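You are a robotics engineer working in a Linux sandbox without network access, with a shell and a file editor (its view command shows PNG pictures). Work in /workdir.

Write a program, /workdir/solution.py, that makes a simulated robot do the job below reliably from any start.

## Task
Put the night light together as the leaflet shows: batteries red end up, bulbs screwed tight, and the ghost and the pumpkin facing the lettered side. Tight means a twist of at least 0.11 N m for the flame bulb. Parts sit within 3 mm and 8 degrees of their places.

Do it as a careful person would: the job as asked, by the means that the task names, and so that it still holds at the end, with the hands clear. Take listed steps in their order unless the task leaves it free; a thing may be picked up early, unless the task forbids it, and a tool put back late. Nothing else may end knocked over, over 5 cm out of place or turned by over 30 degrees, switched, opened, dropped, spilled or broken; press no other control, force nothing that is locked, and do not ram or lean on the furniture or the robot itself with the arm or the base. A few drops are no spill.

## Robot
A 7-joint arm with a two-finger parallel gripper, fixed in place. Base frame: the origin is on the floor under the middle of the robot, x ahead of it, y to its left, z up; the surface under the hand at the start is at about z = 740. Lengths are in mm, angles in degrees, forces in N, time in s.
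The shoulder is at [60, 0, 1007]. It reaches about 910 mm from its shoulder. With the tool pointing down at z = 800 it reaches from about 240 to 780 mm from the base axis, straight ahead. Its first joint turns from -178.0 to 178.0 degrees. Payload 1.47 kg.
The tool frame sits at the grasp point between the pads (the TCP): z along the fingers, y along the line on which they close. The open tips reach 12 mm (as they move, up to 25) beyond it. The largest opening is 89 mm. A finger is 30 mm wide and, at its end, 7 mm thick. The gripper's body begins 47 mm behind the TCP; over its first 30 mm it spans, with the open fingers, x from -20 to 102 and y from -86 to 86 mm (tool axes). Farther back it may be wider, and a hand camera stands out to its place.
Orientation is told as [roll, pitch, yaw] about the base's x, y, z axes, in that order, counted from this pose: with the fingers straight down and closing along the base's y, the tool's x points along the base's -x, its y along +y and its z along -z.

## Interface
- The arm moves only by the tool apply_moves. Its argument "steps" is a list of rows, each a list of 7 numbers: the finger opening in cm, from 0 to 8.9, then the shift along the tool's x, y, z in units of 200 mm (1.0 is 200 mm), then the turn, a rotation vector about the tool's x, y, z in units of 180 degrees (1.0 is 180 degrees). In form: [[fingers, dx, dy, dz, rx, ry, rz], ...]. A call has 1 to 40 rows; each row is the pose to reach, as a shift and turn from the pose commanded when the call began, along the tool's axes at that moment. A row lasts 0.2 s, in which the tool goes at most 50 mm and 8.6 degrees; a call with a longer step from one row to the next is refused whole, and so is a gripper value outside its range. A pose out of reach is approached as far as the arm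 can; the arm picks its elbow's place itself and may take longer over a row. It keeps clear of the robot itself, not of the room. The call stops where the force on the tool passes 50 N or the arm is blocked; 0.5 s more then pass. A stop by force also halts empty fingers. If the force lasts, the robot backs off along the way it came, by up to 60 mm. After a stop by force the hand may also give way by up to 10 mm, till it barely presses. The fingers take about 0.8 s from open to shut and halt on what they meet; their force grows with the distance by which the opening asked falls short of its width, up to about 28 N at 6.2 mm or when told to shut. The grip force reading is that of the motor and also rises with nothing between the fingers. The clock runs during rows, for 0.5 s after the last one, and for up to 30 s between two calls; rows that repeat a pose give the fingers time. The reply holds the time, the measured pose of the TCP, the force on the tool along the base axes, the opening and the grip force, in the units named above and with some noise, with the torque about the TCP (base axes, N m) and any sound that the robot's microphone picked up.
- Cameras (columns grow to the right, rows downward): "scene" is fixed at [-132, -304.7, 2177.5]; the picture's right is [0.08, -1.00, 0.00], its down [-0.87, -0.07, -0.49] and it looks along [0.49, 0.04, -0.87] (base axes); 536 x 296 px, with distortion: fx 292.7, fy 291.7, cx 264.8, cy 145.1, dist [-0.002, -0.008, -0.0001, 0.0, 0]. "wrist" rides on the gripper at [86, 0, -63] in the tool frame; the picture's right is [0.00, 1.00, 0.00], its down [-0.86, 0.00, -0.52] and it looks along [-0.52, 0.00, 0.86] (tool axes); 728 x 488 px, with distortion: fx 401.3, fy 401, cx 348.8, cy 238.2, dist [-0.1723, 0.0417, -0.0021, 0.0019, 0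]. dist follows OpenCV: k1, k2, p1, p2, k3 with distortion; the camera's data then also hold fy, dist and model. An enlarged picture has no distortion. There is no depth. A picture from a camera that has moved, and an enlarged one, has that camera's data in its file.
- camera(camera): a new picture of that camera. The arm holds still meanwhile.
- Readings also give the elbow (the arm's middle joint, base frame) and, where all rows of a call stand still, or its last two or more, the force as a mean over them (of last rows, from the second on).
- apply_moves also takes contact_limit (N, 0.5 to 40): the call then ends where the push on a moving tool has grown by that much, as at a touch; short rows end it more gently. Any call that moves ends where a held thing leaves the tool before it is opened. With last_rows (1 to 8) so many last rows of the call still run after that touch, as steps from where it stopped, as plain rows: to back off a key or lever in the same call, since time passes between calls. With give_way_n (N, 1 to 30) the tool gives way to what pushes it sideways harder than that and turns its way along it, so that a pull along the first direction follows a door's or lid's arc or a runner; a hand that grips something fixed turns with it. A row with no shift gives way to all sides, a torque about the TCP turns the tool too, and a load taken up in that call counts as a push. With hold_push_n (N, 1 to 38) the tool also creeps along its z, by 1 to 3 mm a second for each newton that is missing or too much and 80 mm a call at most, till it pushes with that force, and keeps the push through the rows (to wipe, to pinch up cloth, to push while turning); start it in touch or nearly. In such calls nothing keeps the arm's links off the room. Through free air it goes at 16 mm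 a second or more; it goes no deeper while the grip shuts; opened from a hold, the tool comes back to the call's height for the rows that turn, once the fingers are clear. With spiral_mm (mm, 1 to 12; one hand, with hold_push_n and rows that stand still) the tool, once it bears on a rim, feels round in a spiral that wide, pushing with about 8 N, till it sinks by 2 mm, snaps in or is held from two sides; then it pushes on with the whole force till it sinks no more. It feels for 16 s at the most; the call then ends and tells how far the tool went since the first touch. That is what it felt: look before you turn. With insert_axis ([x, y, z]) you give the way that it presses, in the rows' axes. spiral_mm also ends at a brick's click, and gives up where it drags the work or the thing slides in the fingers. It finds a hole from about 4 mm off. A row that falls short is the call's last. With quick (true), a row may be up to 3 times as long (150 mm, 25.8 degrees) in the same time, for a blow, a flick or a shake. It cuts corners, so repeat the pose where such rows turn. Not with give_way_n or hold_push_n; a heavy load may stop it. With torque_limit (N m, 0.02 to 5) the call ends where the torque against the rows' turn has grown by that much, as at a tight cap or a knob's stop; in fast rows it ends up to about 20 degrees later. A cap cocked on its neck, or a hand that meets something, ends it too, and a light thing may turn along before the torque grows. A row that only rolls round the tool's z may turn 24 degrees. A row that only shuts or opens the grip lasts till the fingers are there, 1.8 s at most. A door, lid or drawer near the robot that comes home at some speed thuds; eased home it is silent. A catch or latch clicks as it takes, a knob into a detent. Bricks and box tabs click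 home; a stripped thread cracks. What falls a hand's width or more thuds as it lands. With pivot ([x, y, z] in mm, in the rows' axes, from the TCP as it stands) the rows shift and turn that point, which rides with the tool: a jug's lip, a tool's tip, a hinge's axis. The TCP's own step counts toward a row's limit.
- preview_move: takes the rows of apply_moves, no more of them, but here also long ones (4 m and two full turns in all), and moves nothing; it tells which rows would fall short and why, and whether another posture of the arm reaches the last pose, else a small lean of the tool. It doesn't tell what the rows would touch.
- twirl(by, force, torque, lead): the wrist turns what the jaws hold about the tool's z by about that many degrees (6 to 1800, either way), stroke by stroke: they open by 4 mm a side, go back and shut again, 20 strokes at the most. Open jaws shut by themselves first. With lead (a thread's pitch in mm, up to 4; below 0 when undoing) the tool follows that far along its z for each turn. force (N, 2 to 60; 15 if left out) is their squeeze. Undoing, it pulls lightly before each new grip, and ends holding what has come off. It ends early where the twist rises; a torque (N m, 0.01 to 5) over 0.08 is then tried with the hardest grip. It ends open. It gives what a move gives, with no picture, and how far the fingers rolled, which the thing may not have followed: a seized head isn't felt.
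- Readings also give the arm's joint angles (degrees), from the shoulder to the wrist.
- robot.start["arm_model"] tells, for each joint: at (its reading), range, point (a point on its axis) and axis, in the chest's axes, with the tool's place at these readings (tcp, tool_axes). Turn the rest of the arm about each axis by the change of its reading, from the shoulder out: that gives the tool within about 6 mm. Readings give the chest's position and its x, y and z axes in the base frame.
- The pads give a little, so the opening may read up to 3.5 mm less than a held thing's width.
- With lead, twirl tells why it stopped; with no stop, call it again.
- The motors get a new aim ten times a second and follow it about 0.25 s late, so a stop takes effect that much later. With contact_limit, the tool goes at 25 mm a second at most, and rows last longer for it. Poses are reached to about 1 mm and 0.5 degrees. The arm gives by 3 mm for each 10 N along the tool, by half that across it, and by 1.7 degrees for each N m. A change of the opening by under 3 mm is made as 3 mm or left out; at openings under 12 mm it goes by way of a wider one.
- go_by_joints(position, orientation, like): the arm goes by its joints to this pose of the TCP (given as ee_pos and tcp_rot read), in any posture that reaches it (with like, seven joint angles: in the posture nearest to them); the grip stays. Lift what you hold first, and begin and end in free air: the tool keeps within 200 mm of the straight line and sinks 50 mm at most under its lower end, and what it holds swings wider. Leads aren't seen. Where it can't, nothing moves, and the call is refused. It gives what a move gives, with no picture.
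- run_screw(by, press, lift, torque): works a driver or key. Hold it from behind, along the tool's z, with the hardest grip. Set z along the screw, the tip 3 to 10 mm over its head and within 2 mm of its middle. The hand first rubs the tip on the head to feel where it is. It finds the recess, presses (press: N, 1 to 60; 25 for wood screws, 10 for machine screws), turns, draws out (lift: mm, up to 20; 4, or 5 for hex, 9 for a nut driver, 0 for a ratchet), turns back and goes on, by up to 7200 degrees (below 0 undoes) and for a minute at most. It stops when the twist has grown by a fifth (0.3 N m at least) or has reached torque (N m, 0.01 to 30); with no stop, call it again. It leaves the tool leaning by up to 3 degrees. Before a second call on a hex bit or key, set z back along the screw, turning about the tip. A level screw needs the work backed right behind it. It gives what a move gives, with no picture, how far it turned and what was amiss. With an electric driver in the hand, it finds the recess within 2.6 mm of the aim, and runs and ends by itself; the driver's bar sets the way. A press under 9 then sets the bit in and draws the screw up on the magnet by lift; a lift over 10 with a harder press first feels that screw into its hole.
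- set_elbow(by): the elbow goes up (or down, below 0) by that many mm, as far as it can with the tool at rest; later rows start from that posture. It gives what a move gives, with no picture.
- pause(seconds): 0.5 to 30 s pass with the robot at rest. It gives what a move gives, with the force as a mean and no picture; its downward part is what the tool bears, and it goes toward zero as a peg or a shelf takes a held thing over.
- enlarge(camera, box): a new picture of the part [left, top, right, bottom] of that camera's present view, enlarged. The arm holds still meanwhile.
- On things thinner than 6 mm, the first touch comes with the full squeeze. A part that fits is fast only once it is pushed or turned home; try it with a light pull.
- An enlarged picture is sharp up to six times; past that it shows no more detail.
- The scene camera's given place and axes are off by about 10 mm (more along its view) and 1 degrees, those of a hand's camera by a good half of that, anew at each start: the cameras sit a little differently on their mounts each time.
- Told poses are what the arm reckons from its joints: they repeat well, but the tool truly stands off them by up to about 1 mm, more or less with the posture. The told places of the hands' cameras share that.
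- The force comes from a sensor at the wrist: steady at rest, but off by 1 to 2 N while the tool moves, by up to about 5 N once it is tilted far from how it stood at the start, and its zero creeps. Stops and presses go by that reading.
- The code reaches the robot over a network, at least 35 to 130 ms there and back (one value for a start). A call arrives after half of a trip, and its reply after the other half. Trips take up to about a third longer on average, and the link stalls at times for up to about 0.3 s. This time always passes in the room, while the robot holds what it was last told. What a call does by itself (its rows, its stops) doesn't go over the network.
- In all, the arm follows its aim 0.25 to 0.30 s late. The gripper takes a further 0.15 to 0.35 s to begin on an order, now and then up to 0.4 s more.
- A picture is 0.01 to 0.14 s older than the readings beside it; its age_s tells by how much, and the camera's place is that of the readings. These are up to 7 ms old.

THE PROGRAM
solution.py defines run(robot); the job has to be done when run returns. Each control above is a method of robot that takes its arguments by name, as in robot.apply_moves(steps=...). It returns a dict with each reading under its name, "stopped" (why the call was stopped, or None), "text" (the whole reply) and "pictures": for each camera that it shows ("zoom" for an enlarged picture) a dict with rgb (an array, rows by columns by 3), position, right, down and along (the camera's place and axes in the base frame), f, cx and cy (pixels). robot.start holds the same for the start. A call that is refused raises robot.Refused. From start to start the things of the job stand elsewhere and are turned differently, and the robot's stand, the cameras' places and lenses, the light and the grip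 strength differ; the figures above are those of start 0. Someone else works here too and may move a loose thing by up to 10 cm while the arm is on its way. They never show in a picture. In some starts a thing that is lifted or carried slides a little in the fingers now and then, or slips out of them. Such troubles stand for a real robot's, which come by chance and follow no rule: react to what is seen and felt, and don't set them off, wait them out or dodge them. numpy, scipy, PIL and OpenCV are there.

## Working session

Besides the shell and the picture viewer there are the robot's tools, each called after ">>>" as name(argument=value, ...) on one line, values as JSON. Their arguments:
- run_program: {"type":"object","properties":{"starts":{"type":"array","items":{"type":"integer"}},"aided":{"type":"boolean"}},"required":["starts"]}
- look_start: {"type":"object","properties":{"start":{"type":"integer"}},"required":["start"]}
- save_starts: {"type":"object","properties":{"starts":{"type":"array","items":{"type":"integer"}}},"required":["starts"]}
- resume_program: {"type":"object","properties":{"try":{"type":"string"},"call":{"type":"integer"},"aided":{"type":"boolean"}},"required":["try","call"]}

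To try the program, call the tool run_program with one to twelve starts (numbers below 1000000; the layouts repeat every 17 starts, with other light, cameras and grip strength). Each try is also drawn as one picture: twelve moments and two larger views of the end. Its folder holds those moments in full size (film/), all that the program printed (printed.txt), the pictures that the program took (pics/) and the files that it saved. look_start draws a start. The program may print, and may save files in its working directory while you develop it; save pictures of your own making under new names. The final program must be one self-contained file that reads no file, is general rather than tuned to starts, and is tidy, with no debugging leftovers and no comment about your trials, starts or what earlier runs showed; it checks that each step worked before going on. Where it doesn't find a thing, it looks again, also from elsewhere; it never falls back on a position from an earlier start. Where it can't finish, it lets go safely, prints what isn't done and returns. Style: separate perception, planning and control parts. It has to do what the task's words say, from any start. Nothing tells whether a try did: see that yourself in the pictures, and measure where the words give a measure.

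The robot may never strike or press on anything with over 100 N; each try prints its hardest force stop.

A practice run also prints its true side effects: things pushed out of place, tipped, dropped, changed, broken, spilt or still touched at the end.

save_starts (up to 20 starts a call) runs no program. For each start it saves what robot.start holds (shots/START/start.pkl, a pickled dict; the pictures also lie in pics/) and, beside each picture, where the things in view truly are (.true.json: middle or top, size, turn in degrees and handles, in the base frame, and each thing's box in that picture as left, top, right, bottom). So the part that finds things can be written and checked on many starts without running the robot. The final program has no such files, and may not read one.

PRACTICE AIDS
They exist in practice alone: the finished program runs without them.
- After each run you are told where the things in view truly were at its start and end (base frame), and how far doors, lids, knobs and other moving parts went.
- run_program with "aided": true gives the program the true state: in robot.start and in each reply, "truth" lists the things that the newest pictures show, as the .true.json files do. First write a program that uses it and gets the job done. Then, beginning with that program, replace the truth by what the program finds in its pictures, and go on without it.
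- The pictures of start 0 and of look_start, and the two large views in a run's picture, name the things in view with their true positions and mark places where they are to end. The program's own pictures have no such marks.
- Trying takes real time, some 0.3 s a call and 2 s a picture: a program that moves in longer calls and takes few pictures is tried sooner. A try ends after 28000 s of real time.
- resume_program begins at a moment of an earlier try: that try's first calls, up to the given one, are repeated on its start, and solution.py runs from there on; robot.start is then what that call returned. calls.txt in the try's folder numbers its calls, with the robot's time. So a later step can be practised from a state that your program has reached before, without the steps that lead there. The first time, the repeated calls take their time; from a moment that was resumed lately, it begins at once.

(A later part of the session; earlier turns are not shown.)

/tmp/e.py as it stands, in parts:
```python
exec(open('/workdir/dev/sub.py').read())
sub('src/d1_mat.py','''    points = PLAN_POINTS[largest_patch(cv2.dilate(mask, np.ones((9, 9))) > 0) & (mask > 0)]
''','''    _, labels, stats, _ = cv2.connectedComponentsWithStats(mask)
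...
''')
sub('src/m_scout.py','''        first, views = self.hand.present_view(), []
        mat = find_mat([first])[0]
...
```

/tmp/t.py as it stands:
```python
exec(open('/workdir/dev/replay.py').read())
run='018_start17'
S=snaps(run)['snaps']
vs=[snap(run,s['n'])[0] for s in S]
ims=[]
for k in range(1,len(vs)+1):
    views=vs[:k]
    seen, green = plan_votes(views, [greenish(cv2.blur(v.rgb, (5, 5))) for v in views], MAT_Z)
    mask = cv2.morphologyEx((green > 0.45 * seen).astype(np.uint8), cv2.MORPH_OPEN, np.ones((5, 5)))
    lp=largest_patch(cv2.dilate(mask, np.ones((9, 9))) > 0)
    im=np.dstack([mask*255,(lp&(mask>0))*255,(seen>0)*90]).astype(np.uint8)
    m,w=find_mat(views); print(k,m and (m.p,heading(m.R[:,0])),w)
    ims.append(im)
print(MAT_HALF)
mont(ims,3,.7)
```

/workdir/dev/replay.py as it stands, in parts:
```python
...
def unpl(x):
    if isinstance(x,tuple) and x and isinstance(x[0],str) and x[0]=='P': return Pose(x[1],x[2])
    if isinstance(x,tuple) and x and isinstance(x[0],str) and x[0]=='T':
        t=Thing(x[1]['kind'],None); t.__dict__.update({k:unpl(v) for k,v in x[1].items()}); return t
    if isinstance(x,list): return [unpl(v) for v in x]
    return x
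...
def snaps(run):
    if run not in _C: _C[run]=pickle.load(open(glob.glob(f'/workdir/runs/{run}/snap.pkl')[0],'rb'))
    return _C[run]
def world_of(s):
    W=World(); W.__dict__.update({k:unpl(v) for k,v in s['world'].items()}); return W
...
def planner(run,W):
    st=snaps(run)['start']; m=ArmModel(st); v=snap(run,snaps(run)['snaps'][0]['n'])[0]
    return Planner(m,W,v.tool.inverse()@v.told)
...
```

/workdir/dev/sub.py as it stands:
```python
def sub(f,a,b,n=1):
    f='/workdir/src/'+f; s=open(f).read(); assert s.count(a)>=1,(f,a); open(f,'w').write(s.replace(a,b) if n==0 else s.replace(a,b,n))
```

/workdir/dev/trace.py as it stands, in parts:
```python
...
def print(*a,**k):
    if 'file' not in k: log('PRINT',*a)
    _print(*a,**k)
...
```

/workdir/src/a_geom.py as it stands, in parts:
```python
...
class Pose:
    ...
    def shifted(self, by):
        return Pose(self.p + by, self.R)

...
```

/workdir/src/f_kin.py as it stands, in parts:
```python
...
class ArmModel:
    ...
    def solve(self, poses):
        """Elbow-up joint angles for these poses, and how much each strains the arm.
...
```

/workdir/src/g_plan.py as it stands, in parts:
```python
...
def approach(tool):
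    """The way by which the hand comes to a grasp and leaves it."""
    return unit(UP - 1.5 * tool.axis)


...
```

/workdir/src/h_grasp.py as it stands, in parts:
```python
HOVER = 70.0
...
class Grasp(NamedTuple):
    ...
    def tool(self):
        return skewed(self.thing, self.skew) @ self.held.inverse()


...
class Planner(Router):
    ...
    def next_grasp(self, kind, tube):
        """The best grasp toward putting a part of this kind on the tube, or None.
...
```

```bash
cd /workdir; sed -i 's#src/d1_mat#d1_mat#; s#src/m_scout#m_scout#' /tmp/e.py; python3 /tmp/e.py; python3 /tmp/t.py; sed -n '221,231p' runs/018_start33/calls.txt | cut -c1-900; cat src/f_kin.py
```

```text
1 (array([487.14, 225.93, 746.  ]), np.float64(-44.71495056152343)) False
2 (array([487.99, 225.31, 746.  ]), np.float64(-44.712085723876946)) False
3 (array([487.94, 225.36, 746.  ]), np.float64(-44.712085723876946)) False
4 (array([506.5, 207. , 746. ]), np.float64(-45.00000000000002)) True
5 (array([506.5, 207. , 746. ]), np.float64(-45.00000000000002)) True
6 (array([506.5, 207. , 746. ]), np.float64(-45.00000000000002)) True
[430. 160.]
221 520.8 s apply_moves
222 525.5 s apply_moves
223 526.3 s apply_moves
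224 530.0 s apply_moves
225 531.2 s apply_moves
226 532.8 s apply_moves
227 536.4 s apply_moves
228 537.7 s apply_moves
229 539.3 s apply_moves
230 542.9 s apply_moves
231 544.3 s apply_moves
# =============================================================================
# Planning
# =============================================================================

class ArmModel:
    """Kinematics of the arm, for many poses at once."""

    def __init__(self, start):
        model, chest = start["arm_model"], np.array(start["chest position"])
        self.home = np.array(model["at"], float)
        self.limits = np.array(model["range"], float)
        self.points = np.array(model["point"]) + chest
        self.axes = unit(model["axis"])
        self.tool = Pose(np.array(model["tcp"]) + chest,
                         Rotation.from_matrix(np.array(model["tool_axes"]).T).as_matrix())
        self.shoulder = self.points[0]

    def forward(self, Q):
        """Tool places and orientations, and each joint's point and axis."""
        R, t = np.tile(np.eye(3), (len(Q), 1, 1)), np.zeros((len(Q), 3))
        points, axes = [], []
        for point, axis, angle in zip(self.points, self.axes, np.radians(Q - self.home).T):
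            points.append(R @ point + t)
            axes.append(R @ axis)
            K = np.cross(np.eye(3), axis)
            R = R @ (np.eye(3) + np.sin(angle)[:, None, None] * K
                     + (1 - np.cos(angle))[:, None, None] * (K @ K))
            t = points[-1] - R @ point
        return R @ self.tool.p + t, R @ self.tool.R, np.stack(points, 1), np.stack(axes, 1)

    def solve(self, poses):
        """Elbow-up joint angles for these poses, and how much each strains the arm.

        The strain is infinite where the pose is out of reach. The last joint may come out
        a little beyond its range: the arm makes that up by swinging its elbow.
        """
        p, R = np.array([x.p for x in poses]), np.array([x.R for x in poses])
        out = p - 247 * R[:, :, 2] - self.shoulder
        Q = np.tile([0.0, 10, 0, 100, 0, 60, 0], (len(p), 1))
        Q[:, 0] = np.degrees(np.arctan2(out[:, 1], out[:, 0]))
        spin = np.swapaxes(self.forward(Q)[1], 1, 2) @ R
        Q[:, 6] = np.degrees(np.arctan2(spin[:, 1, 0] - spin[:, 0, 1],
                                        spin[:, 0, 0] + spin[:, 1, 1]))
        low, high = self.limits[:, 0] + 6, self.limits[:, 1] - 6
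        low[3], low[6], high[6] = 30, -720, 720
        for i in range(45):
            tip, frame, points, axes = self.forward(Q)
            error = np.c_[p - tip, 200 * Rotation.from_matrix(
                R @ np.swapaxes(frame, 1, 2)).as_rotvec()]
            J = np.concatenate([np.cross(axes, tip[:, None] - points), 200 * axes], 2)
            inverse = J @ np.linalg.inv(np.swapaxes(J, 1, 2) @ J + 100 * np.eye(6))
            relax = -np.radians(Q) * [0, 0, 0.4, 0, 0.1, 0, 0] * (i < 33)
            wanted = error - np.einsum("nji,nj->ni", J, relax)
            step = np.degrees(relax + np.einsum("nij,nj->ni", inverse, wanted))
            step *= 15 / np.maximum(np.abs(step).max(axis=1, keepdims=True), 15)
            Q = np.clip(Q + step, low, high)
        Q[:, 6] = wrap(Q[:, 6])
        strain = (np.maximum(48 - Q[:, 3], 0) / 12 + np.maximum(Q[:, 3] - 150, 0) / 12
                  + (np.maximum(np.abs(Q[:, 6]) - 135, 0) / 25) ** 2
                  + np.maximum(np.abs(Q[:, 4]) - 45, 0) / 30 + np.maximum(12 - Q[:, 5], 0) / 40)
        return Q, np.where(np.linalg.norm(error, axis=1) > 1, np.inf, strain)
```

```bash
cd /workdir; cat src/h_grasp.py
```

```text
HOVER = 70.0
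PAD_HALF, PAD_LENGTH = 15.0, 30.0
MOST_LEAN = 62.0
LEAST_GAP = 2.5


class Grasp(NamedTuple):
    thing: Thing
    fitting: bool  # whether the thing can go on its tube in this grasp
    held: Pose  # the thing in the tool's frame
    width: float
    opening: float  # of the fingers on their way to it
    skew: float  # by which the closing fingers turn a lying thing
    cost: float

    @property
    def tool(self):
        return skewed(self.thing, self.skew) @ self.held.inverse()


def skewed(thing, skew):
    return thing.pose.turned(turn(UP, skew), thing.middle)


def grasp_frame(azimuth, pitch):
    """A tool orientation in a thing's frame that closes across the thing's axis.

    At pitch 0 the fingers point down that axis; more pitch lowers the camera.
    """
    return turn(UP, azimuth) @ turn(EY, -pitch) @ TOOL_DOWN


@cache
def pad_places(name, pitch, fitting, best):
    """Where the middle of the finger tips may lie (outward, height) on a part, and the costs."""
    kind, frame = KINDS[name], grasp_frame(0, pitch)
    low, _, high = kind.band
    tips = grid_points(np.arange(-14, 15), [0], np.arange(low - 14, high + 12))
    keep_out = {"collar": (22, 6.9), "battery": (10, 27) if fitting else None}.get(name)
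    if name == "collar" and abs(pitch) > 90:
        (low, best, high), keep_out = (1, 4, 7), None
    heights = np.arange(low, high + 0.5)
    on_pad = (heights[:, None] * UP - tips[:, None]) @ frame
    depth = np.minimum.reduce([PAD_HALF - np.abs(on_pad[..., 0]), -on_pad[..., 2],
                               PAD_LENGTH + on_pad[..., 2]])
    hold = np.clip(depth / 3, 0, 1)
    length = hold.sum(axis=1)
    hold /= np.maximum(length, 1e-6)[:, None]
    costs = (np.maximum(min(11, high - low) - length, 0) / 3 + np.abs(hold @ heights - best) / 12
             + np.abs(np.sum(hold * on_pad[..., 0], axis=1)) / 15
             - np.sum(hold * on_pad[..., 2], axis=1) / 60)
    usable = length > 3.2
    if keep_out:
        barred = (grid_points(np.linspace(-1, 1, 23) * keep_out[0], [0],
                              keep_out[1] - np.arange(0, 30, 2)) - tips[:, None]) @ frame
        usable &= ~np.any((np.abs(barred[..., 0]) < PAD_HALF) & (barred[..., 2] < 0), axis=1)
    order = by_cost(np.where(usable, costs, np.inf))
    return tips[order], costs[order]


def grip_width(name, pitch):
    return 2 * SHAPES[name].radius if name == "collar" and abs(pitch) > 90 else KINDS[name].width


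def crowding(gap):
    return np.inf if gap < LEAST_GAP else (max(0.0, 12 - gap) / 4.5) ** 2


def cheapest(grasps):
    return min((grasp for grasp in grasps if grasp), default=None,
               key=lambda grasp: grasp.cost + 2 * grasp.thing.misses)


class Planner(Router):
    """Chooses how to take a part, and how to put it on its tube or down on the mat."""

    def room(self, tool, joints, opening, cloud):
        """The least gap that the hand has at this pose and on its ways to and from it."""
        hover = HOVER * approach(tool)
        shifts = [t * hover for t in (0, 0.2, 0.5, 1)] + [20 * UP, 50 * UP, hover + 50 * UP]
        gap = self.arm_gap(joints, cloud)
        cloud = cloud[np.sum((cloud - tool([0, 0, -110])) ** 2, axis=1) < 250 ** 2]
        for shift in shifts:
            if gap >= LEAST_GAP:
                gap = min(gap, hand_gap(tool.shifted(shift), opening, cloud, 12.0))
        return gap

    def _candidates(self, thing, fitting):
        """For each orientation of the tool, the best place of the pads that clears the desk."""
        low_side, azimuths = heading(thing.pose.R.T @ -UP), np.arange(0, 360, 15)
        if 60 < thing.tilt < 120:
            azimuths = np.add.outer([0, 180], [0, 4, -4, 8, -8, 13, -13, 20, -20, 30, -30]).ravel()
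        heights = KINDS[thing.kind].band[1:2]
        if thing.kind == "battery" and not fitting:
            heights = (25, 14, 36, 6, 44)
        for pitch, height in product(range(-10, 81, 10) if fitting else range(-170, 181, 10), heights):
            tips, costs = pad_places(thing.kind, pitch, fitting, height)
            width = grip_width(thing.kind, pitch)
            corners = grid_points([-PAD_HALF, PAD_HALF], [-width / 2 - 11, width / 2 + 11], [0])
            for azimuth in low_side + azimuths:
                R = thing.pose.R @ grasp_frame(azimuth, pitch)
                lean = angle_between(R[:, 2], -UP)
                if lean > MOST_LEAN or not len(tips):
                    continue
                places = thing.pose(tips @ turn(UP, azimuth).T)
                ends = places[:, None] + corners @ R.T
                gaps = (ends[..., 2] - self.world.support(ends, 3.0)).min(axis=1)
                total = np.where(gaps > 1.8, costs + np.maximum(4 - gaps, 0) / 5, np.inf)
                i = total.argmin()
                cost, style = total[i] + (lean / 55) ** 2 + abs(R[2, 1]) * 4, (pitch, height, i)
                cost += abs(height - heights[0]) / 30
                if fitting:
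                    cost += (pitch / 40) ** 2 + 0.8 * (pitch < 0)
                if fitting and thing.kind in FACES:
                    cost, style = cost + min(2.0, (wrap(azimuth - 90) / 50) ** 2), (pitch, azimuth)
                if np.isfinite(cost):
                    yield Pose(places[i] - tip_depth(width) * R[:, 2], R), width, cost, style

    def _best_transfer(self, thing, fitting, setting_for, skew=0.0):
        """The grasp that, with the best setting down that it allows, costs least."""
        pose, slack = skewed(thing, skew), abs(np.sin(np.radians(skew))) * thing.shape.height
        options = list(self._candidates(Thing(thing.kind, pose), fitting))
        if not options:
            return None
        Q, strain = self.model.solve([option[0] for option in options])
        costs = strain + abs(skew) / 8 + [option[2] for option in options]
        cloud, settings, best, limit = self.world.obstacles(without=[thing]), {}, None, np.inf
        for i in by_cost(costs):
            tool, width, _, style = options[i]
            if best and costs[i] + min(settings.values()) > limit - 0.2:
                break
            if costs[i] + settings.get(style, 0) >= limit:
                continue
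            cost, opening = min(
                ((costs[i] + extra + crowding(self.room(tool, Q[i], opening, cloud)), opening)
                 for opening, extra in ((width + slack + 14, 0), (width + slack + 7, 1))
                 if self.floor_gap(tool, opening) >= 1), default=(np.inf, None))
            held = tool.inverse() @ pose
            if cost < limit and style not in settings:
                settings[style] = setting_for(thing, held, width)[1]
            if cost < limit and cost + settings[style] < limit:
                limit = cost + settings[style]
                best = Grasp(thing, fitting, held, width, opening, skew, limit)
        return best

    def _best_setting(self, thing, held, opening, goals, costs, also=()):
        """The cheapest of these poses of a held thing, and its cost; it also passes higher up."""
        tools = [goal @ held.inverse() for goal in goals]
        Q, strain = self.model.solve(tools)
        for rise in also:
            strain = np.maximum(strain, self.model.solve([t.shifted(rise * UP) for t in tools])[1])
        costs, cloud = strain + costs, self.world.obstacles(without=[thing])
        best, limit = None, np.inf
        for i in by_cost(costs):
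            if costs[i] >= limit:
                break
            if self.floor_gap(tools[i], opening) > 1.0:
                cost = costs[i] + crowding(self.room(tools[i], Q[i], opening, cloud))
                if cost < limit:
                    best, limit = goals[i], cost
        return best, limit

    def fitting(self, thing, held, width, tube, joints=None):
        """The pose at which a held part is let go on its tube, and its cost."""
        entering, engaged, let_go, _ = KINDS[thing.kind].heights
        height = engaged - 3 if thing.kind == "battery" else let_go
        spins = [0] if thing.kind in FACES else np.arange(0, 360, 15)
        goals = [self.world.tube_top(tube) @ Pose(height * UP, turn(UP, spin)) for spin in spins]
        costs = np.zeros(len(goals))
        if joints is not None:
            Q = self.model.solve([goal @ held.inverse() for goal in goals])[0]
            costs = np.abs(Q[:, 6] - joints[6]) / 400
        return self._best_setting(thing, held, width + 9, goals, costs, [entering + 35 - height])

    def _free_spots(self, thing):
        """A few roomy places on the mat, well within reach."""
        spots = self.world.mat(grid_points(np.arange(-380, 381, 20), np.arange(-110, 111, 20), [0]))
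        cloud = self.world.obstacles(without=[thing])[::4, :2]
        room = np.array([np.linalg.norm(cloud - spot[:2], axis=1).min() for spot in spots])
        reach = np.linalg.norm((spots - self.model.shoulder)[:, :2], axis=1)
        costs = (np.maximum(110 - room, 0) / 25 + np.maximum(np.abs(reach - 500) - 60, 0) / 50
                 + np.linalg.norm(spots - thing.middle, axis=1) / 1000)
        chosen = []
        for i in by_cost(np.where(room > thing.shape.reach + 10, costs, np.inf)):
            if len(chosen) < 3 and all(np.linalg.norm(spots[i] - spot) > 70 for spot, _ in chosen):
                chosen.append((spots[i], costs[i]))
        return chosen

    def parking(self, thing, held, width, spots=None):
        """The pose at which a held part is put down on the mat, to be taken anew, and its cost."""
        azimuth = heading(held.R.T @ EY) - 90
        goals, costs, next_tools = [], [], []
        for (spot, cost), tilt, flip, yaw in product(spots or self._free_spots(thing),
                                                     KINDS[thing.kind].rests, (0, 180), range(0, 360, 30)):
            rest = rest_pose(self.world, thing.shape, spot, tilt, yaw)
            goal = rest @ Pose(R=turn(UP, flip - azimuth))
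            lean = angle_between((goal @ held.inverse()).axis, -UP)
            if lean <= MOST_LEAN and (tilt or not flip):
                again = grasp_frame(0, max(0, tilt - 45))
                goals.append(goal)
                next_tools.append(rest @ Pose(thing.shape.middle - 25 * again[:, 2], again))
                costs.append(cost + (lean / 55) ** 2 + (tilt / 60) ** 2)
        if not goals:
            return None, np.inf
        costs = costs + np.minimum(self.model.solve(next_tools)[1], 5)
        return self._best_setting(thing, held, width + 9, goals, costs)

    def any_place(self, thing):
        """A pose just over the mat for a held part, tilted as it is."""
        spot = (self._free_spots(thing) or [(self.world.mat.p, 0)])[0][0]
        return thing.pose.shifted(spot + thing.shape.rest_height(thing.tilt) * UP - thing.middle)

    def grasp_to_fit(self, thing, tube):
        return self._best_transfer(thing, True, lambda *grip: self.fitting(*grip, tube))

    def grasp_to_park(self, thing):
        """In a narrow place, the fingers may meet a lying part askew."""
        spots, best = self._free_spots(thing), None
        for skew in (0, 15, -15, 30, -30) if 60 < thing.tilt < 120 else (0,):
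            if best is None or best.cost > 5 + abs(skew) / 8:
                best = cheapest([best, self._best_transfer(
                    thing, False, lambda *grip: self.parking(*grip, spots), skew)])
        return best

    def next_grasp(self, kind, tube):
        """The best grasp toward putting a part of this kind on the tube, or None.

        It may be one that only parks the part, or a neighbour that is in the way.
        """
        parts = self.world.loose(kind)
        parts = [part for part in parts if self.world.perched(part)] or parts
        direct = cheapest(self.grasp_to_fit(part, tube) for part in parts)
        if direct and (direct.cost < 6 or direct.thing.parked):
            return direct
        neighbours = [thing for thing in self.world.loose() if thing.kind not in (kind, "cup")
                      and any(np.linalg.norm(thing.middle - part.middle) < 110 for part in parts)]
        return (cheapest(self.grasp_to_park(part) for part in parts if not part.parked) or direct
                or cheapest(self.grasp_to_park(thing) for thing in neighbours + parts))

    def release_height(self, thing, top):
        """How low over a tube's top the held part can go before the hand touches something."""
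        _, engaged, let_go, _ = KINDS[thing.kind].heights
        cloud = self.world.obstacles()
        for height in np.arange(let_go - 0.5, engaged - 2):
            tool = Pose(top.p + height * UP, thing.pose.upright().R) @ thing.held.inverse()
            if hand_gap(tool, KINDS[thing.kind].width + 2, cloud) > LEAST_GAP:
                return height
        return engaged - 2

    def screwing(self, bulb, joints):
        """The tool's pose for turning a bulb that sits on its tube."""
        place = bulb.pose.p + (6 + tip_depth(KINDS["bulb"].width)) * UP
        tools = [Pose(place, turn(UP, roll) @ TOOL_DOWN) for roll in np.arange(0, 360, 15)]
        Q, strain = self.model.solve(tools)
        cloud = self.world.obstacles(without=[bulb])
        costs = [s + abs(q[6]) / 100 + abs(q[6] - joints[6]) / 400
                 + crowding(self.room(tool, q, 47.0, cloud)) for tool, q, s in zip(tools, Q, strain)]
        return tools[np.argmin(costs)] if np.isfinite(min(costs)) else None
```

```bash
cd /workdir; cat > /tmp/t2.py <<'E'
exec(open('/workdir/dev/replay.py').read())
run='018_start33'
S=snaps(run)['states']
for s in S:
    if s['n'] in (220,225,228,231,243):
        W=world_of(s); P=planner(run,W)
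        t=unpl(s['tool']); print(s['n'],s['joints'],t.p,t.axis, P.model.solve([t]))
        g=P.next_grasp('bulb',2); h=g.tool.shifted(HOVER*approach(g.tool)); print('  goal',h.p,P.model.solve([h,g.tool]))
print(P.model.limits)
E
export OMP_NUM_THREADS=1 OPENBLAS_NUM_THREADS=1; python3 /tmp/t2.py; grep -n "barred\|GRASP" runs/018_start33/dev.log | sed -n '28,60p' | cut -c1-150
```

```text
220 [ 37.   17.9  28.3 103.6  -9.3  61.    7.5] [311.5 480.7 925.2] [-0.  0. -1.] (array([[ 62.27,  15.98,   0.02, 103.65,   0.23,  60.46,   0.87]]), array([0.]))
  goal [681.22  56.04 839.81] (array([[ 12.83,  78.35,  -9.62,  30.  ,  -7.51, 115.66, 144.43],
       [ 11.38,  68.02,  -2.78,  42.66, -13.11,  95.02, 149.24]]), array([ inf, 0.77]))
225 [ 20.3  51.2 -18.5  47.7  -3.3 107.4 142.7] [631.   52.  939.4] [-0.37 -0.34 -0.86] (array([[ 13.05,  50.37,  -2.24,  47.21, -13.87, 108.42, 147.61]]), array([0.32]))
  goal [681.22  56.04 839.81] (array([[ 12.83,  78.35,  -9.62,  30.  ,  -7.51, 115.66, 144.43],
       [ 11.38,  68.02,  -2.78,  42.66, -13.11,  95.02, 149.24]]), array([ inf, 0.77]))
228 [ 21.8  51.3 -21.7  48.   -1.2 107.3 141.8] [630.7  52.5 940.5] [-0.37 -0.34 -0.87] (array([[ 13.11,  50.04,  -2.23,  47.58, -13.89, 108.25, 147.67]]), array([0.29]))
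  goal [681.22  56.04 839.81] (array([[ 12.83,  78.35,  -9.62,  30.  ,  -7.51, 115.66, 144.43],
       [ 11.38,  68.02,  -2.78,  42.66, -13.11,  95.02, 149.24]]), array([ inf, 0.77]))
231 [ 21.7  51.4 -21.9  47.7  -1.2 107.2 141.6] [631.9  51.3 941.7] [-0.37 -0.34 -0.87] (array([[ 12.99,  50.07,  -2.25,  47.33, -13.93, 108.22, 147.49]]), array([0.31]))
  goal [681.22  56.04 839.81] (array([[ 12.83,  78.35,  -9.62,  30.  ,  -7.51, 115.66, 144.43],
       [ 11.38,  68.02,  -2.78,  42.66, -13.11,  95.02, 149.24]]), array([ inf, 0.77]))
243 [ 22.1  51.2 -22.1  48.4  -1.1 106.8 141.3] [631.4  51.9 939.6] [-0.37 -0.34 -0.87] (array([[ 13.12,  50.03,  -2.26,  47.77, -14.04, 107.97, 147.31]]), array([0.26]))
  goal [681.22  56.04 839.81] (array([[ 12.83,  78.35,  -9.62,  30.  ,  -7.51, 115.66, 144.43],
       [ 11.38,  68.02,  -2.78,  42.66, -13.11,  95.02, 149.24]]), array([ inf, 0.77]))
[[-175.  175.]
 [-116.  118.]
 [-175.  175.]
 [  -3.  181.]
 [-175.  175.]
 [ -95.  178.]
 [-175.  175.]]
143: 252   590s GRASP bulb 1 ('bulb', 'fit', 'cost 4.0 skew 0 lean 30 pitch 60', array([671.5,  47.2, 756. ]))
144: 255   598s PRINT bulb, middle tube: the way down is barred
146: 255   598s GRASP bulb 1 ('bulb', 'fit', 'cost 4.0 skew 0 lean 30 pitch 60', array([671.5,  47.2, 756. ]))
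147: 258   604s PRINT bulb, middle tube: the way down is barred
149: 258   604s GRASP bulb 1 ('bulb', 'fit', 'cost 4.0 skew 0 lean 30 pitch 60', array([671.5,  47.2, 756. ]))
150: 261   610s PRINT bulb, middle tube: the way down is barred
152: 261   610s GRASP bulb 1 ('bulb', 'fit', 'cost 4.0 skew 0 lean 30 pitch 60', array([671.5,  47.2, 756. ]))
153: 264   617s PRINT bulb, middle tube: the way down is barred
155: 264   617s GRASP bulb 1 ('bulb', 'fit', 'cost 4.0 skew 0 lean 30 pitch 60', array([671.5,  47.2, 756. ]))
156: 267   624s PRINT bulb, middle tube: the way down is barred
158: 267   624s GRASP bulb 1 ('bulb', 'fit', 'cost 4.0 skew 0 lean 30 pitch 60', array([671.5,  47.2, 756. ]))
159: 270   630s PRINT bulb, middle tube: the way down is barred
161: 270   630s GRASP bulb 1 ('bulb', 'fit', 'cost 4.0 skew 0 lean 30 pitch 60', array([671.5,  47.2, 756. ]))
162: 273   637s PRINT bulb, middle tube: the way down is barred
164: 273   637s GRASP bulb 1 ('bulb', 'fit', 'cost 4.0 skew 0 lean 30 pitch 60', array([671.5,  47.2, 756. ]))
165: 276   643s PRINT bulb, middle tube: the way down is barred
167: 276   643s GRASP bulb 1 ('bulb', 'fit', 'cost 4.0 skew 0 lean 30 pitch 60', array([671.5,  47.2, 756. ]))
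168: 279   650s PRINT bulb, middle tube: the way down is barred
170: 279   650s GRASP bulb 1 ('bulb', 'fit', 'cost 4.0 skew 0 lean 30 pitch 60', array([671.5,  47.2, 756. ]))
171: 282   657s PRINT bulb, middle tube: the way down is barred
175: 286   668s GRASP ghost 0 ('ghost', 'fit', 'cost 1.1 skew 0 lean 0 pitch 0', array([591.6, 231.9, 777. ]))
```

```bash
cd /workdir; cat src/b_models.py; sed -n 1,130p src/a_geom.py
```

```text
RIM = True
SHAPES = {
    "collar": Shape((11.74, 0, "gold", RIM), (22, 0, "gold"), (26.95, 3.7, "gold"),
                    (26.95, 4.1, "gold"), (22, 1.5, "gold"), (16.45, 1.5, "gold"),
                    (16.45, 16.6, "gold"), (15.5, 17.4, "gold"), (11.74, 17.4, "gold", RIM)),
    "battery": Shape((0, 0, "white"), (6.3, 0, "white"), (6.97, 0.7, "blue", RIM),
                     (6.97, 38.5, "red", RIM), (6.97, 47.9, "white", RIM), (6.5, 48.7, "white"),
                     (2.5, 48.7, None), (2.5, 50, None), (0, 50, None)),
    "bulb": Shape((0, 20, None), (12.6, 20, None), (12.6, 0, "white", RIM),
                  (15.15, 0, "white", RIM), (15.47, 2, "white"), (15.47, 21.2, "white"),
                  (14.7, 23.8, "white"), (8.5, 23.8, "white"), (8.5, 34, "white", RIM),
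                  (6.1, 34, "gold"), (7.95, 40.9, "gold"), (6.65, 48, "gold"),
                  (0.8, 59.7, "gold"), (0, 59.7, None)),
    "ghost": Shape((0, 40, None), (10, 40, None), (10, 0, "white", RIM), (22, 0, "white"),
                   (23.3, 1, "white"), (22.3, 21.2, "white"), (20.9, 39.4, "white"),
                   (17.2, 50.6, "white"), (11.25, 56.8, "white"), (5.7, 59.4, "white"),
                   (0, 60, None)),
    "pumpkin": Shape((0, 40, None), (10, 40, None), (10, 0, "orange", RIM), (18, 0, "orange"),
                     (24.7, 8.5, "orange"), (26.9, 20.4, "orange"), (25.2, 33.7, "orange"),
                     (22.1, 39.7, "orange"), (12, 46, "orange"), (3.8, 46, "green"),
                     (2.9, 55.6, "green"), (0, 55.6, None)),
    "corn": Shape((0, 40, None), (10, 40, None), (10, 0, "gold", RIM), (22, 0, "gold"),
                  (23.5, 1.4, "gold"), (24, 16.2, "orange", RIM), (20.4, 30.6, "orange"),
                  (16, 42.7, "white", RIM), (10.7, 54.4, "white"), (4, 61.6, "white"),
                  (0, 61.6, None)),
    "cup": Shape((0, 0, None), (14, 0, "wood", RIM), (14, 16, "wood", RIM),
                 (7.7, 16, None, RIM), (7.7, 1, None), (0, 1, None)),
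}


class Kind(NamedTuple):
    count: int
    paint: str  # the paint by which it is spotted
    rests: tuple  # the tilts at which it comes to rest
    width: float = 0.0  # between the pads
    band: tuple = ()  # lowest, best and highest height at which the pads hold it
    heights: tuple = ()  # of its foot over the tube's top: entering, engaged, let go, seated


KINDS = {
    "collar": Kind(3, "gold", (0, 180), 33, (3, 12, 17), (0, -20, -61.8, -61.8)),
    "battery": Kind(3, "blue", (0, 90, 180), 14, (2, 42, 48), (0, -18, -43, -43)),
    "bulb": Kind(3, "white", (0, 90, 110), 31, (2, 13, 21), (6, -3.5, -6, -12)),
    "ghost": Kind(1, "white", (0, 94), 46, (10, 19, 28), (48, 18.5, 12.2, 12.2)),
    "pumpkin": Kind(1, "orange", (0, 90, 150), 53, (12, 19, 27), (48, 18.5, 12.2, 12.2)),
    "corn": Kind(1, "orange", (0, 105), 48, (5, 12, 19), (48, 18.5, 12.2, 12.2)),
    "cup": Kind(3, "wood", (0,)),
}

THREAD_PITCH = 2.0
TIGHTENING_TORQUE = 0.2  # N m, with a good margin over the 0.11 that is asked for

# The dark marks on one half of each face, as polygons of (degrees from the middle, height).
FACES = {
    "ghost": [(19.7, 32.7) + CIRCLE[:, :2] * (9.8, 5.7), (0, 18.3) + CIRCLE[:, :2] * (11, 5.9)],
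    "pumpkin": [np.array([(8, 27), (36, 27), (19.5, 37.6)]),
                np.array([(0, 22.3), (15.5, 18.9), (38.5, 22.2), (19, 9.8), (0, 12.4)])],
}

TUBE = Shape((0, -61.8, None), (11.2, -61.8, "white", RIM), (11.2, -2.0, "white"),
             (10.1, 0, "white"), (8.6, 0, None, RIM), (8.6, -46, None), (0, -46, None))
POST = Shape((0, -30, None), (14, -30, "dark"), (19.5, -20, "dark"), (16, 0, "dark"), (0, 0, None))
STAND_HALF, STAND_THICKNESS = np.array([125.0, 45.0]), 20.0
# In the stand's frame the lettered side is -y; the tubes run from left to right as seen from it.
TUBE_TOPS = np.array([[-80, 0, 102.0], [0, 0, 127.0], [80, 0, 102.0]])
BATS = np.array([[-40, -27, STAND_THICKNESS], [40, -27, STAND_THICKNESS]])
STAND_BODY = [(TUBE, Pose(top)) for top in TUBE_TOPS]

# The leaflet's frame lies in the middle of its foot, with y away from the reader.
LEAFLET_HALF_WIDTH, LEAFLET_TOP = 210.0, np.array([0.0, 140.0, 265.0])


def tip_depth(opening):
    """How far the finger tips stand beyond the TCP at this opening."""
    return np.sqrt(55.0 ** 2 - (opening / 2 - 9.0) ** 2) - 30.0


def finger_boxes(opening):
    """The fingers as boxes (low and high corner) in the tool frame."""
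    tip, inner = tip_depth(opening), opening / 2
    boxes = []
    for half_width, thick, start, end in ((15, 7, 0, 45), (12, 13, 11, 45), (17, 24, 40, 60)):
        for y in ((inner, inner + thick), (-inner - thick, -inner)):
            boxes.append(((-half_width, y[0], tip - end), (half_width, y[1], tip - start)))
    return boxes


def hand_boxes(opening):
    """Fingers, links, palm, body, camera, its bar and the box behind, grown by safety margins."""
    inner, wide = max(opening / 2, 12), max(opening / 2 + 42, 62)
    links = max(tip_depth(opening) - 57, -40)
    rest = [((-20, inner, -95), (20, wide, links)), ((-20, -wide, -95), (20, -inner, links)),
            ((-20, -wide, -95), (20, wide, -45)), ((-38, -54, -250), (38, 54, -75)),
            ((68, -16, -88), (103, 16, -46)), ((30, -10, -125), (85, 10, -62)),
            ((-70, -20, -135), (-30, 20, -77))]
    boxes = np.array(finger_boxes(opening) + rest, float)
    margins = np.array([0, 0, 0.5, 0.5, 1, 1, 1, 1, 1, 3, 2, 2, 3])[:, None]
    return boxes[:, 0] - margins, boxes[:, 1] + margins


class Thing:
    """A part, or a cup of the mat. A face looks along -y of the pose."""

    def __init__(self, kind, pose):
        self.kind, self.shape, self.pose = kind, SHAPES[kind], pose
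        self.tube = None  # the tube that it was put on
        self.held = None  # its pose in the tool's frame, while the hand holds it
        self.face_known = kind not in FACES
        self.tight = kind != "bulb"
        self.checked = False  # seen to sit in its place
        self.parked = False  # put down on the mat for a better grasp
        self.misses = 0

    @property
    def middle(self):
        return self.pose(self.shape.middle)

    @property
    def tilt(self):
        return angle_between(self.pose.axis, UP)

    @property
    def body(self):
        return [(self.shape, Pose())]

    @property
    def cloud(self):
        return self.pose(self.shape.cloud)


class World:
    """What is known of the desk."""

    def __init__(self):
        self.mat = self.stand = self.leaflet = None
        self.things = []
        self.losses = []  # where things were last seen that have to be found again
        self.doubts = []  # things that a nearer look didn't bear out

    def lose(self, thing):
        self.things.remove(thing)
        self.losses.append(thing.middle)

    def doubt(self, thing):
        self.lose(thing)
        self.doubts.append(thing)

    @property
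    def decoys(self):
        """What was doubted twice in the same place."""
        return [a for a, b in combinations(self.doubts, 2)
                if np.linalg.norm(a.middle - b.middle) < 15]

    @property
    def load(self):
        return next((thing for thing in self.things if thing.held is not None), None)

    def loose(self, kind=None):
        return [thing for thing in self.things
                if thing.tube is None and thing.held is None and kind in (None, thing.kind)]

    def on_tube(self, tube, kind=None):
        return [thing for thing in self.things if thing.tube == tube and kind in (None, thing.kind)]

    def perched(self, thing):
        """Whether a thing sits well above the desk, as on a tube."""
        return (thing.cloud[:, 2] - self.support(thing.cloud)).min() > 12

    def tube_top(self, tube):
        return self.stand @ Pose(TUBE_TOPS[tube])

    def missing(self, kind):
        return KINDS[kind].count - sum(thing.kind == kind for thing in self.things)

    @property
    def complete(self):
        return not any(self.missing(kind) for kind in KINDS if kind != "cup")

    def move_stand(self, pose):
        """Gives the stand a new pose; what sits on it goes along."""
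        for thing in self.things:
            if thing.tube is not None:
                thing.pose = pose @ self.stand.inverse() @ thing.pose
        self.stand = pose

    def near_mat(self, points, margin):
        return np.all(np.abs(self.mat.local(points)[..., :2]) < MAT_HALF + margin, axis=-1)

    def support(self, points, slack=0.0):
        """The height of the desk, the mat or the stand's plate under these points."""
        if self.mat is None:
            return np.full(np.shape(points)[:-1], MAT_Z)
        height = np.where(self.near_mat(points, slack), MAT_Z, DESK_Z)
        if self.stand is not None:
            on_plate = plate_distance(self.stand.local(points)) < slack
            height = np.where(on_plate, MAT_Z + STAND_THICKNESS, height)
        return height

    def solids(self, without=()):
        solids = [(thing.shape, thing.pose) for thing in self.things
                  if thing not in without and thing.held is None]
        if self.stand is not None:
            solids += [(TUBE, self.stand @ Pose(top)) for top in TUBE_TOPS]
            solids += [(POST, self.stand @ Pose(top + TUBE.low * UP)) for top in TUBE_TOPS]
        return solids

    def obstacles(self, without=()):
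        """Points on everything that stands on the desk."""
        clouds = [np.zeros((0, 3))]
        clouds += [pose(shape.cloud) for shape, pose in self.solids(without)]
        if self.stand is not None:
            clouds.append(self.stand(plate_points(4.0)))
        if self.leaflet is not None:
            clouds.append(self.leaflet(leaflet_points(10.0, margin=2.0)))
        return np.vstack(clouds)


def plate_distance(points):
    """The level distance of points (in the stand's frame) from the rounded plate."""
    return box_distance(points[..., :2], 25 - STAND_HALF, STAND_HALF - 25) - 25


def plate_points(spacing):
    xs, ys = (np.linspace(-half, half, round(2 * half / spacing) + 1) for half in STAND_HALF)
    points = grid_points(xs, ys, [STAND_THICKNESS])
    return points[plate_distance(points) < 0.1]


def leaflet_points(spacing, margin=0.0):
    half, length = LEAFLET_HALF_WIDTH + margin, np.linalg.norm(LEAFLET_TOP) + margin
    sheet = grid_points(np.linspace(-half, half, round(2 * half / spacing) + 1),
                        np.linspace(0, length, round(length / spacing) + 1), [0])
    return sheet[:, :1] * EX + sheet[:, 1:2] * unit(LEAFLET_TOP) - margin * EY
"""Assembles the night light: drip collars, batteries, flame bulbs, shades.

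Parts: geometry and models, perception, planning, control, the job.
Lengths are in mm and angles in degrees, in the robot's base frame.
"""
from functools import cache, cached_property
from itertools import combinations, product
from typing import NamedTuple

import cv2
import numpy as np
from scipy.ndimage import gaussian_filter1d, map_coordinates
from scipy.optimize import least_squares
from scipy.spatial.transform import Rotation

# =============================================================================
# Geometry and models
# =============================================================================

EX, EY, UP = np.eye(3)
TOOL_DOWN = np.diag([-1.0, 1.0, -1.0])

DESK_Z = 740.0
MAT_Z = 746.0
MAT_HALF = np.array([430.0, 160.0])


def unit(v):
    v = np.asarray(v, float)
    return v / np.maximum(np.linalg.norm(v, axis=-1, keepdims=True), 1e-12)


def turn(axis, degrees):
    return Rotation.from_rotvec(unit(axis) * degrees, degrees=True).as_matrix()


def turn_vector(R):
    return Rotation.from_matrix(R).as_rotvec(degrees=True)


def angle_between(a, b):
    return np.degrees(np.arccos(np.clip(np.sum(unit(a) * unit(b), axis=-1), -1, 1)))


def heading(v):
    return np.degrees(np.arctan2(v[1], v[0]))


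def level(degrees):
    return np.array([np.cos(np.radians(degrees)), np.sin(np.radians(degrees)), 0.0])


def wrap(degrees):
    return (degrees + 180.0) % 360.0 - 180.0


def swing(a, b):
    """The least rotation that takes direction a to direction b."""
    axis = np.cross(a, b)
    if np.linalg.norm(axis) < 1e-9:
        axis = np.cross(a, EY if abs(a[1]) < 0.9 else EX)
    return turn(axis, angle_between(a, b))


def box_distance(points, low, high):
    q = np.maximum(np.asarray(low) - points, points - np.asarray(high))
    return np.linalg.norm(np.maximum(q, 0), axis=-1) + np.minimum(q.max(axis=-1), 0)


def grid_points(xs, ys, zs):
    return np.stack(np.meshgrid(xs, ys, zs, indexing="ij"), -1).reshape(-1, 3)


def _ring(angles):
    return np.stack([np.cos(angles), np.sin(angles), np.zeros(len(angles))], 1)


CIRCLE = _ring(np.radians(np.arange(0, 360, 20)))


class Pose:
    """A place p and an orientation R."""

    def __init__(self, p=(0, 0, 0), R=None):
        self.p = np.array(p, float)
        self.R = np.eye(3) if R is None else np.array(R, float)

    def __matmul__(self, other):
        return Pose(self.p + self.R @ other.p, self.R @ other.R)

    def __call__(self, points):
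        return np.asarray(points, float) @ self.R.T + self.p

    def local(self, points):
        return (np.asarray(points, float) - self.p) @ self.R

    def inverse(self):
        return Pose(-self.R.T @ self.p, self.R.T)

    def shifted(self, by):
        return Pose(self.p + by, self.R)

    def turned(self, R, about):
        return Pose(about + R @ (self.p - about), R @ self.R)

    def upright(self):
        return Pose(self.p, swing(self.axis, UP) @ self.R)

    def close_to(self, other, distance, degrees):
        return (np.linalg.norm(other.p - self.p) < distance
                and np.linalg.norm(turn_vector(self.R.T @ other.R)) < degrees)

    @property
    def axis(self):
        return self.R[:, 2]


class Shape:
    """A solid of revolution about z.

    The profile runs counter-clockwise through (radius, height, paint, rim): the paint
    is that of the band up to the next corner; a rim shows as a line from any side.
    """

    CELL, MARGIN = 0.25, 6.0

    def __init__(self, *profile):
        self.corners = np.array([row[:2] for row in profile], float)
        self.paints = [row[2] for row in profile]
        self.rims = [len(row) > 3 for row in profile]
```

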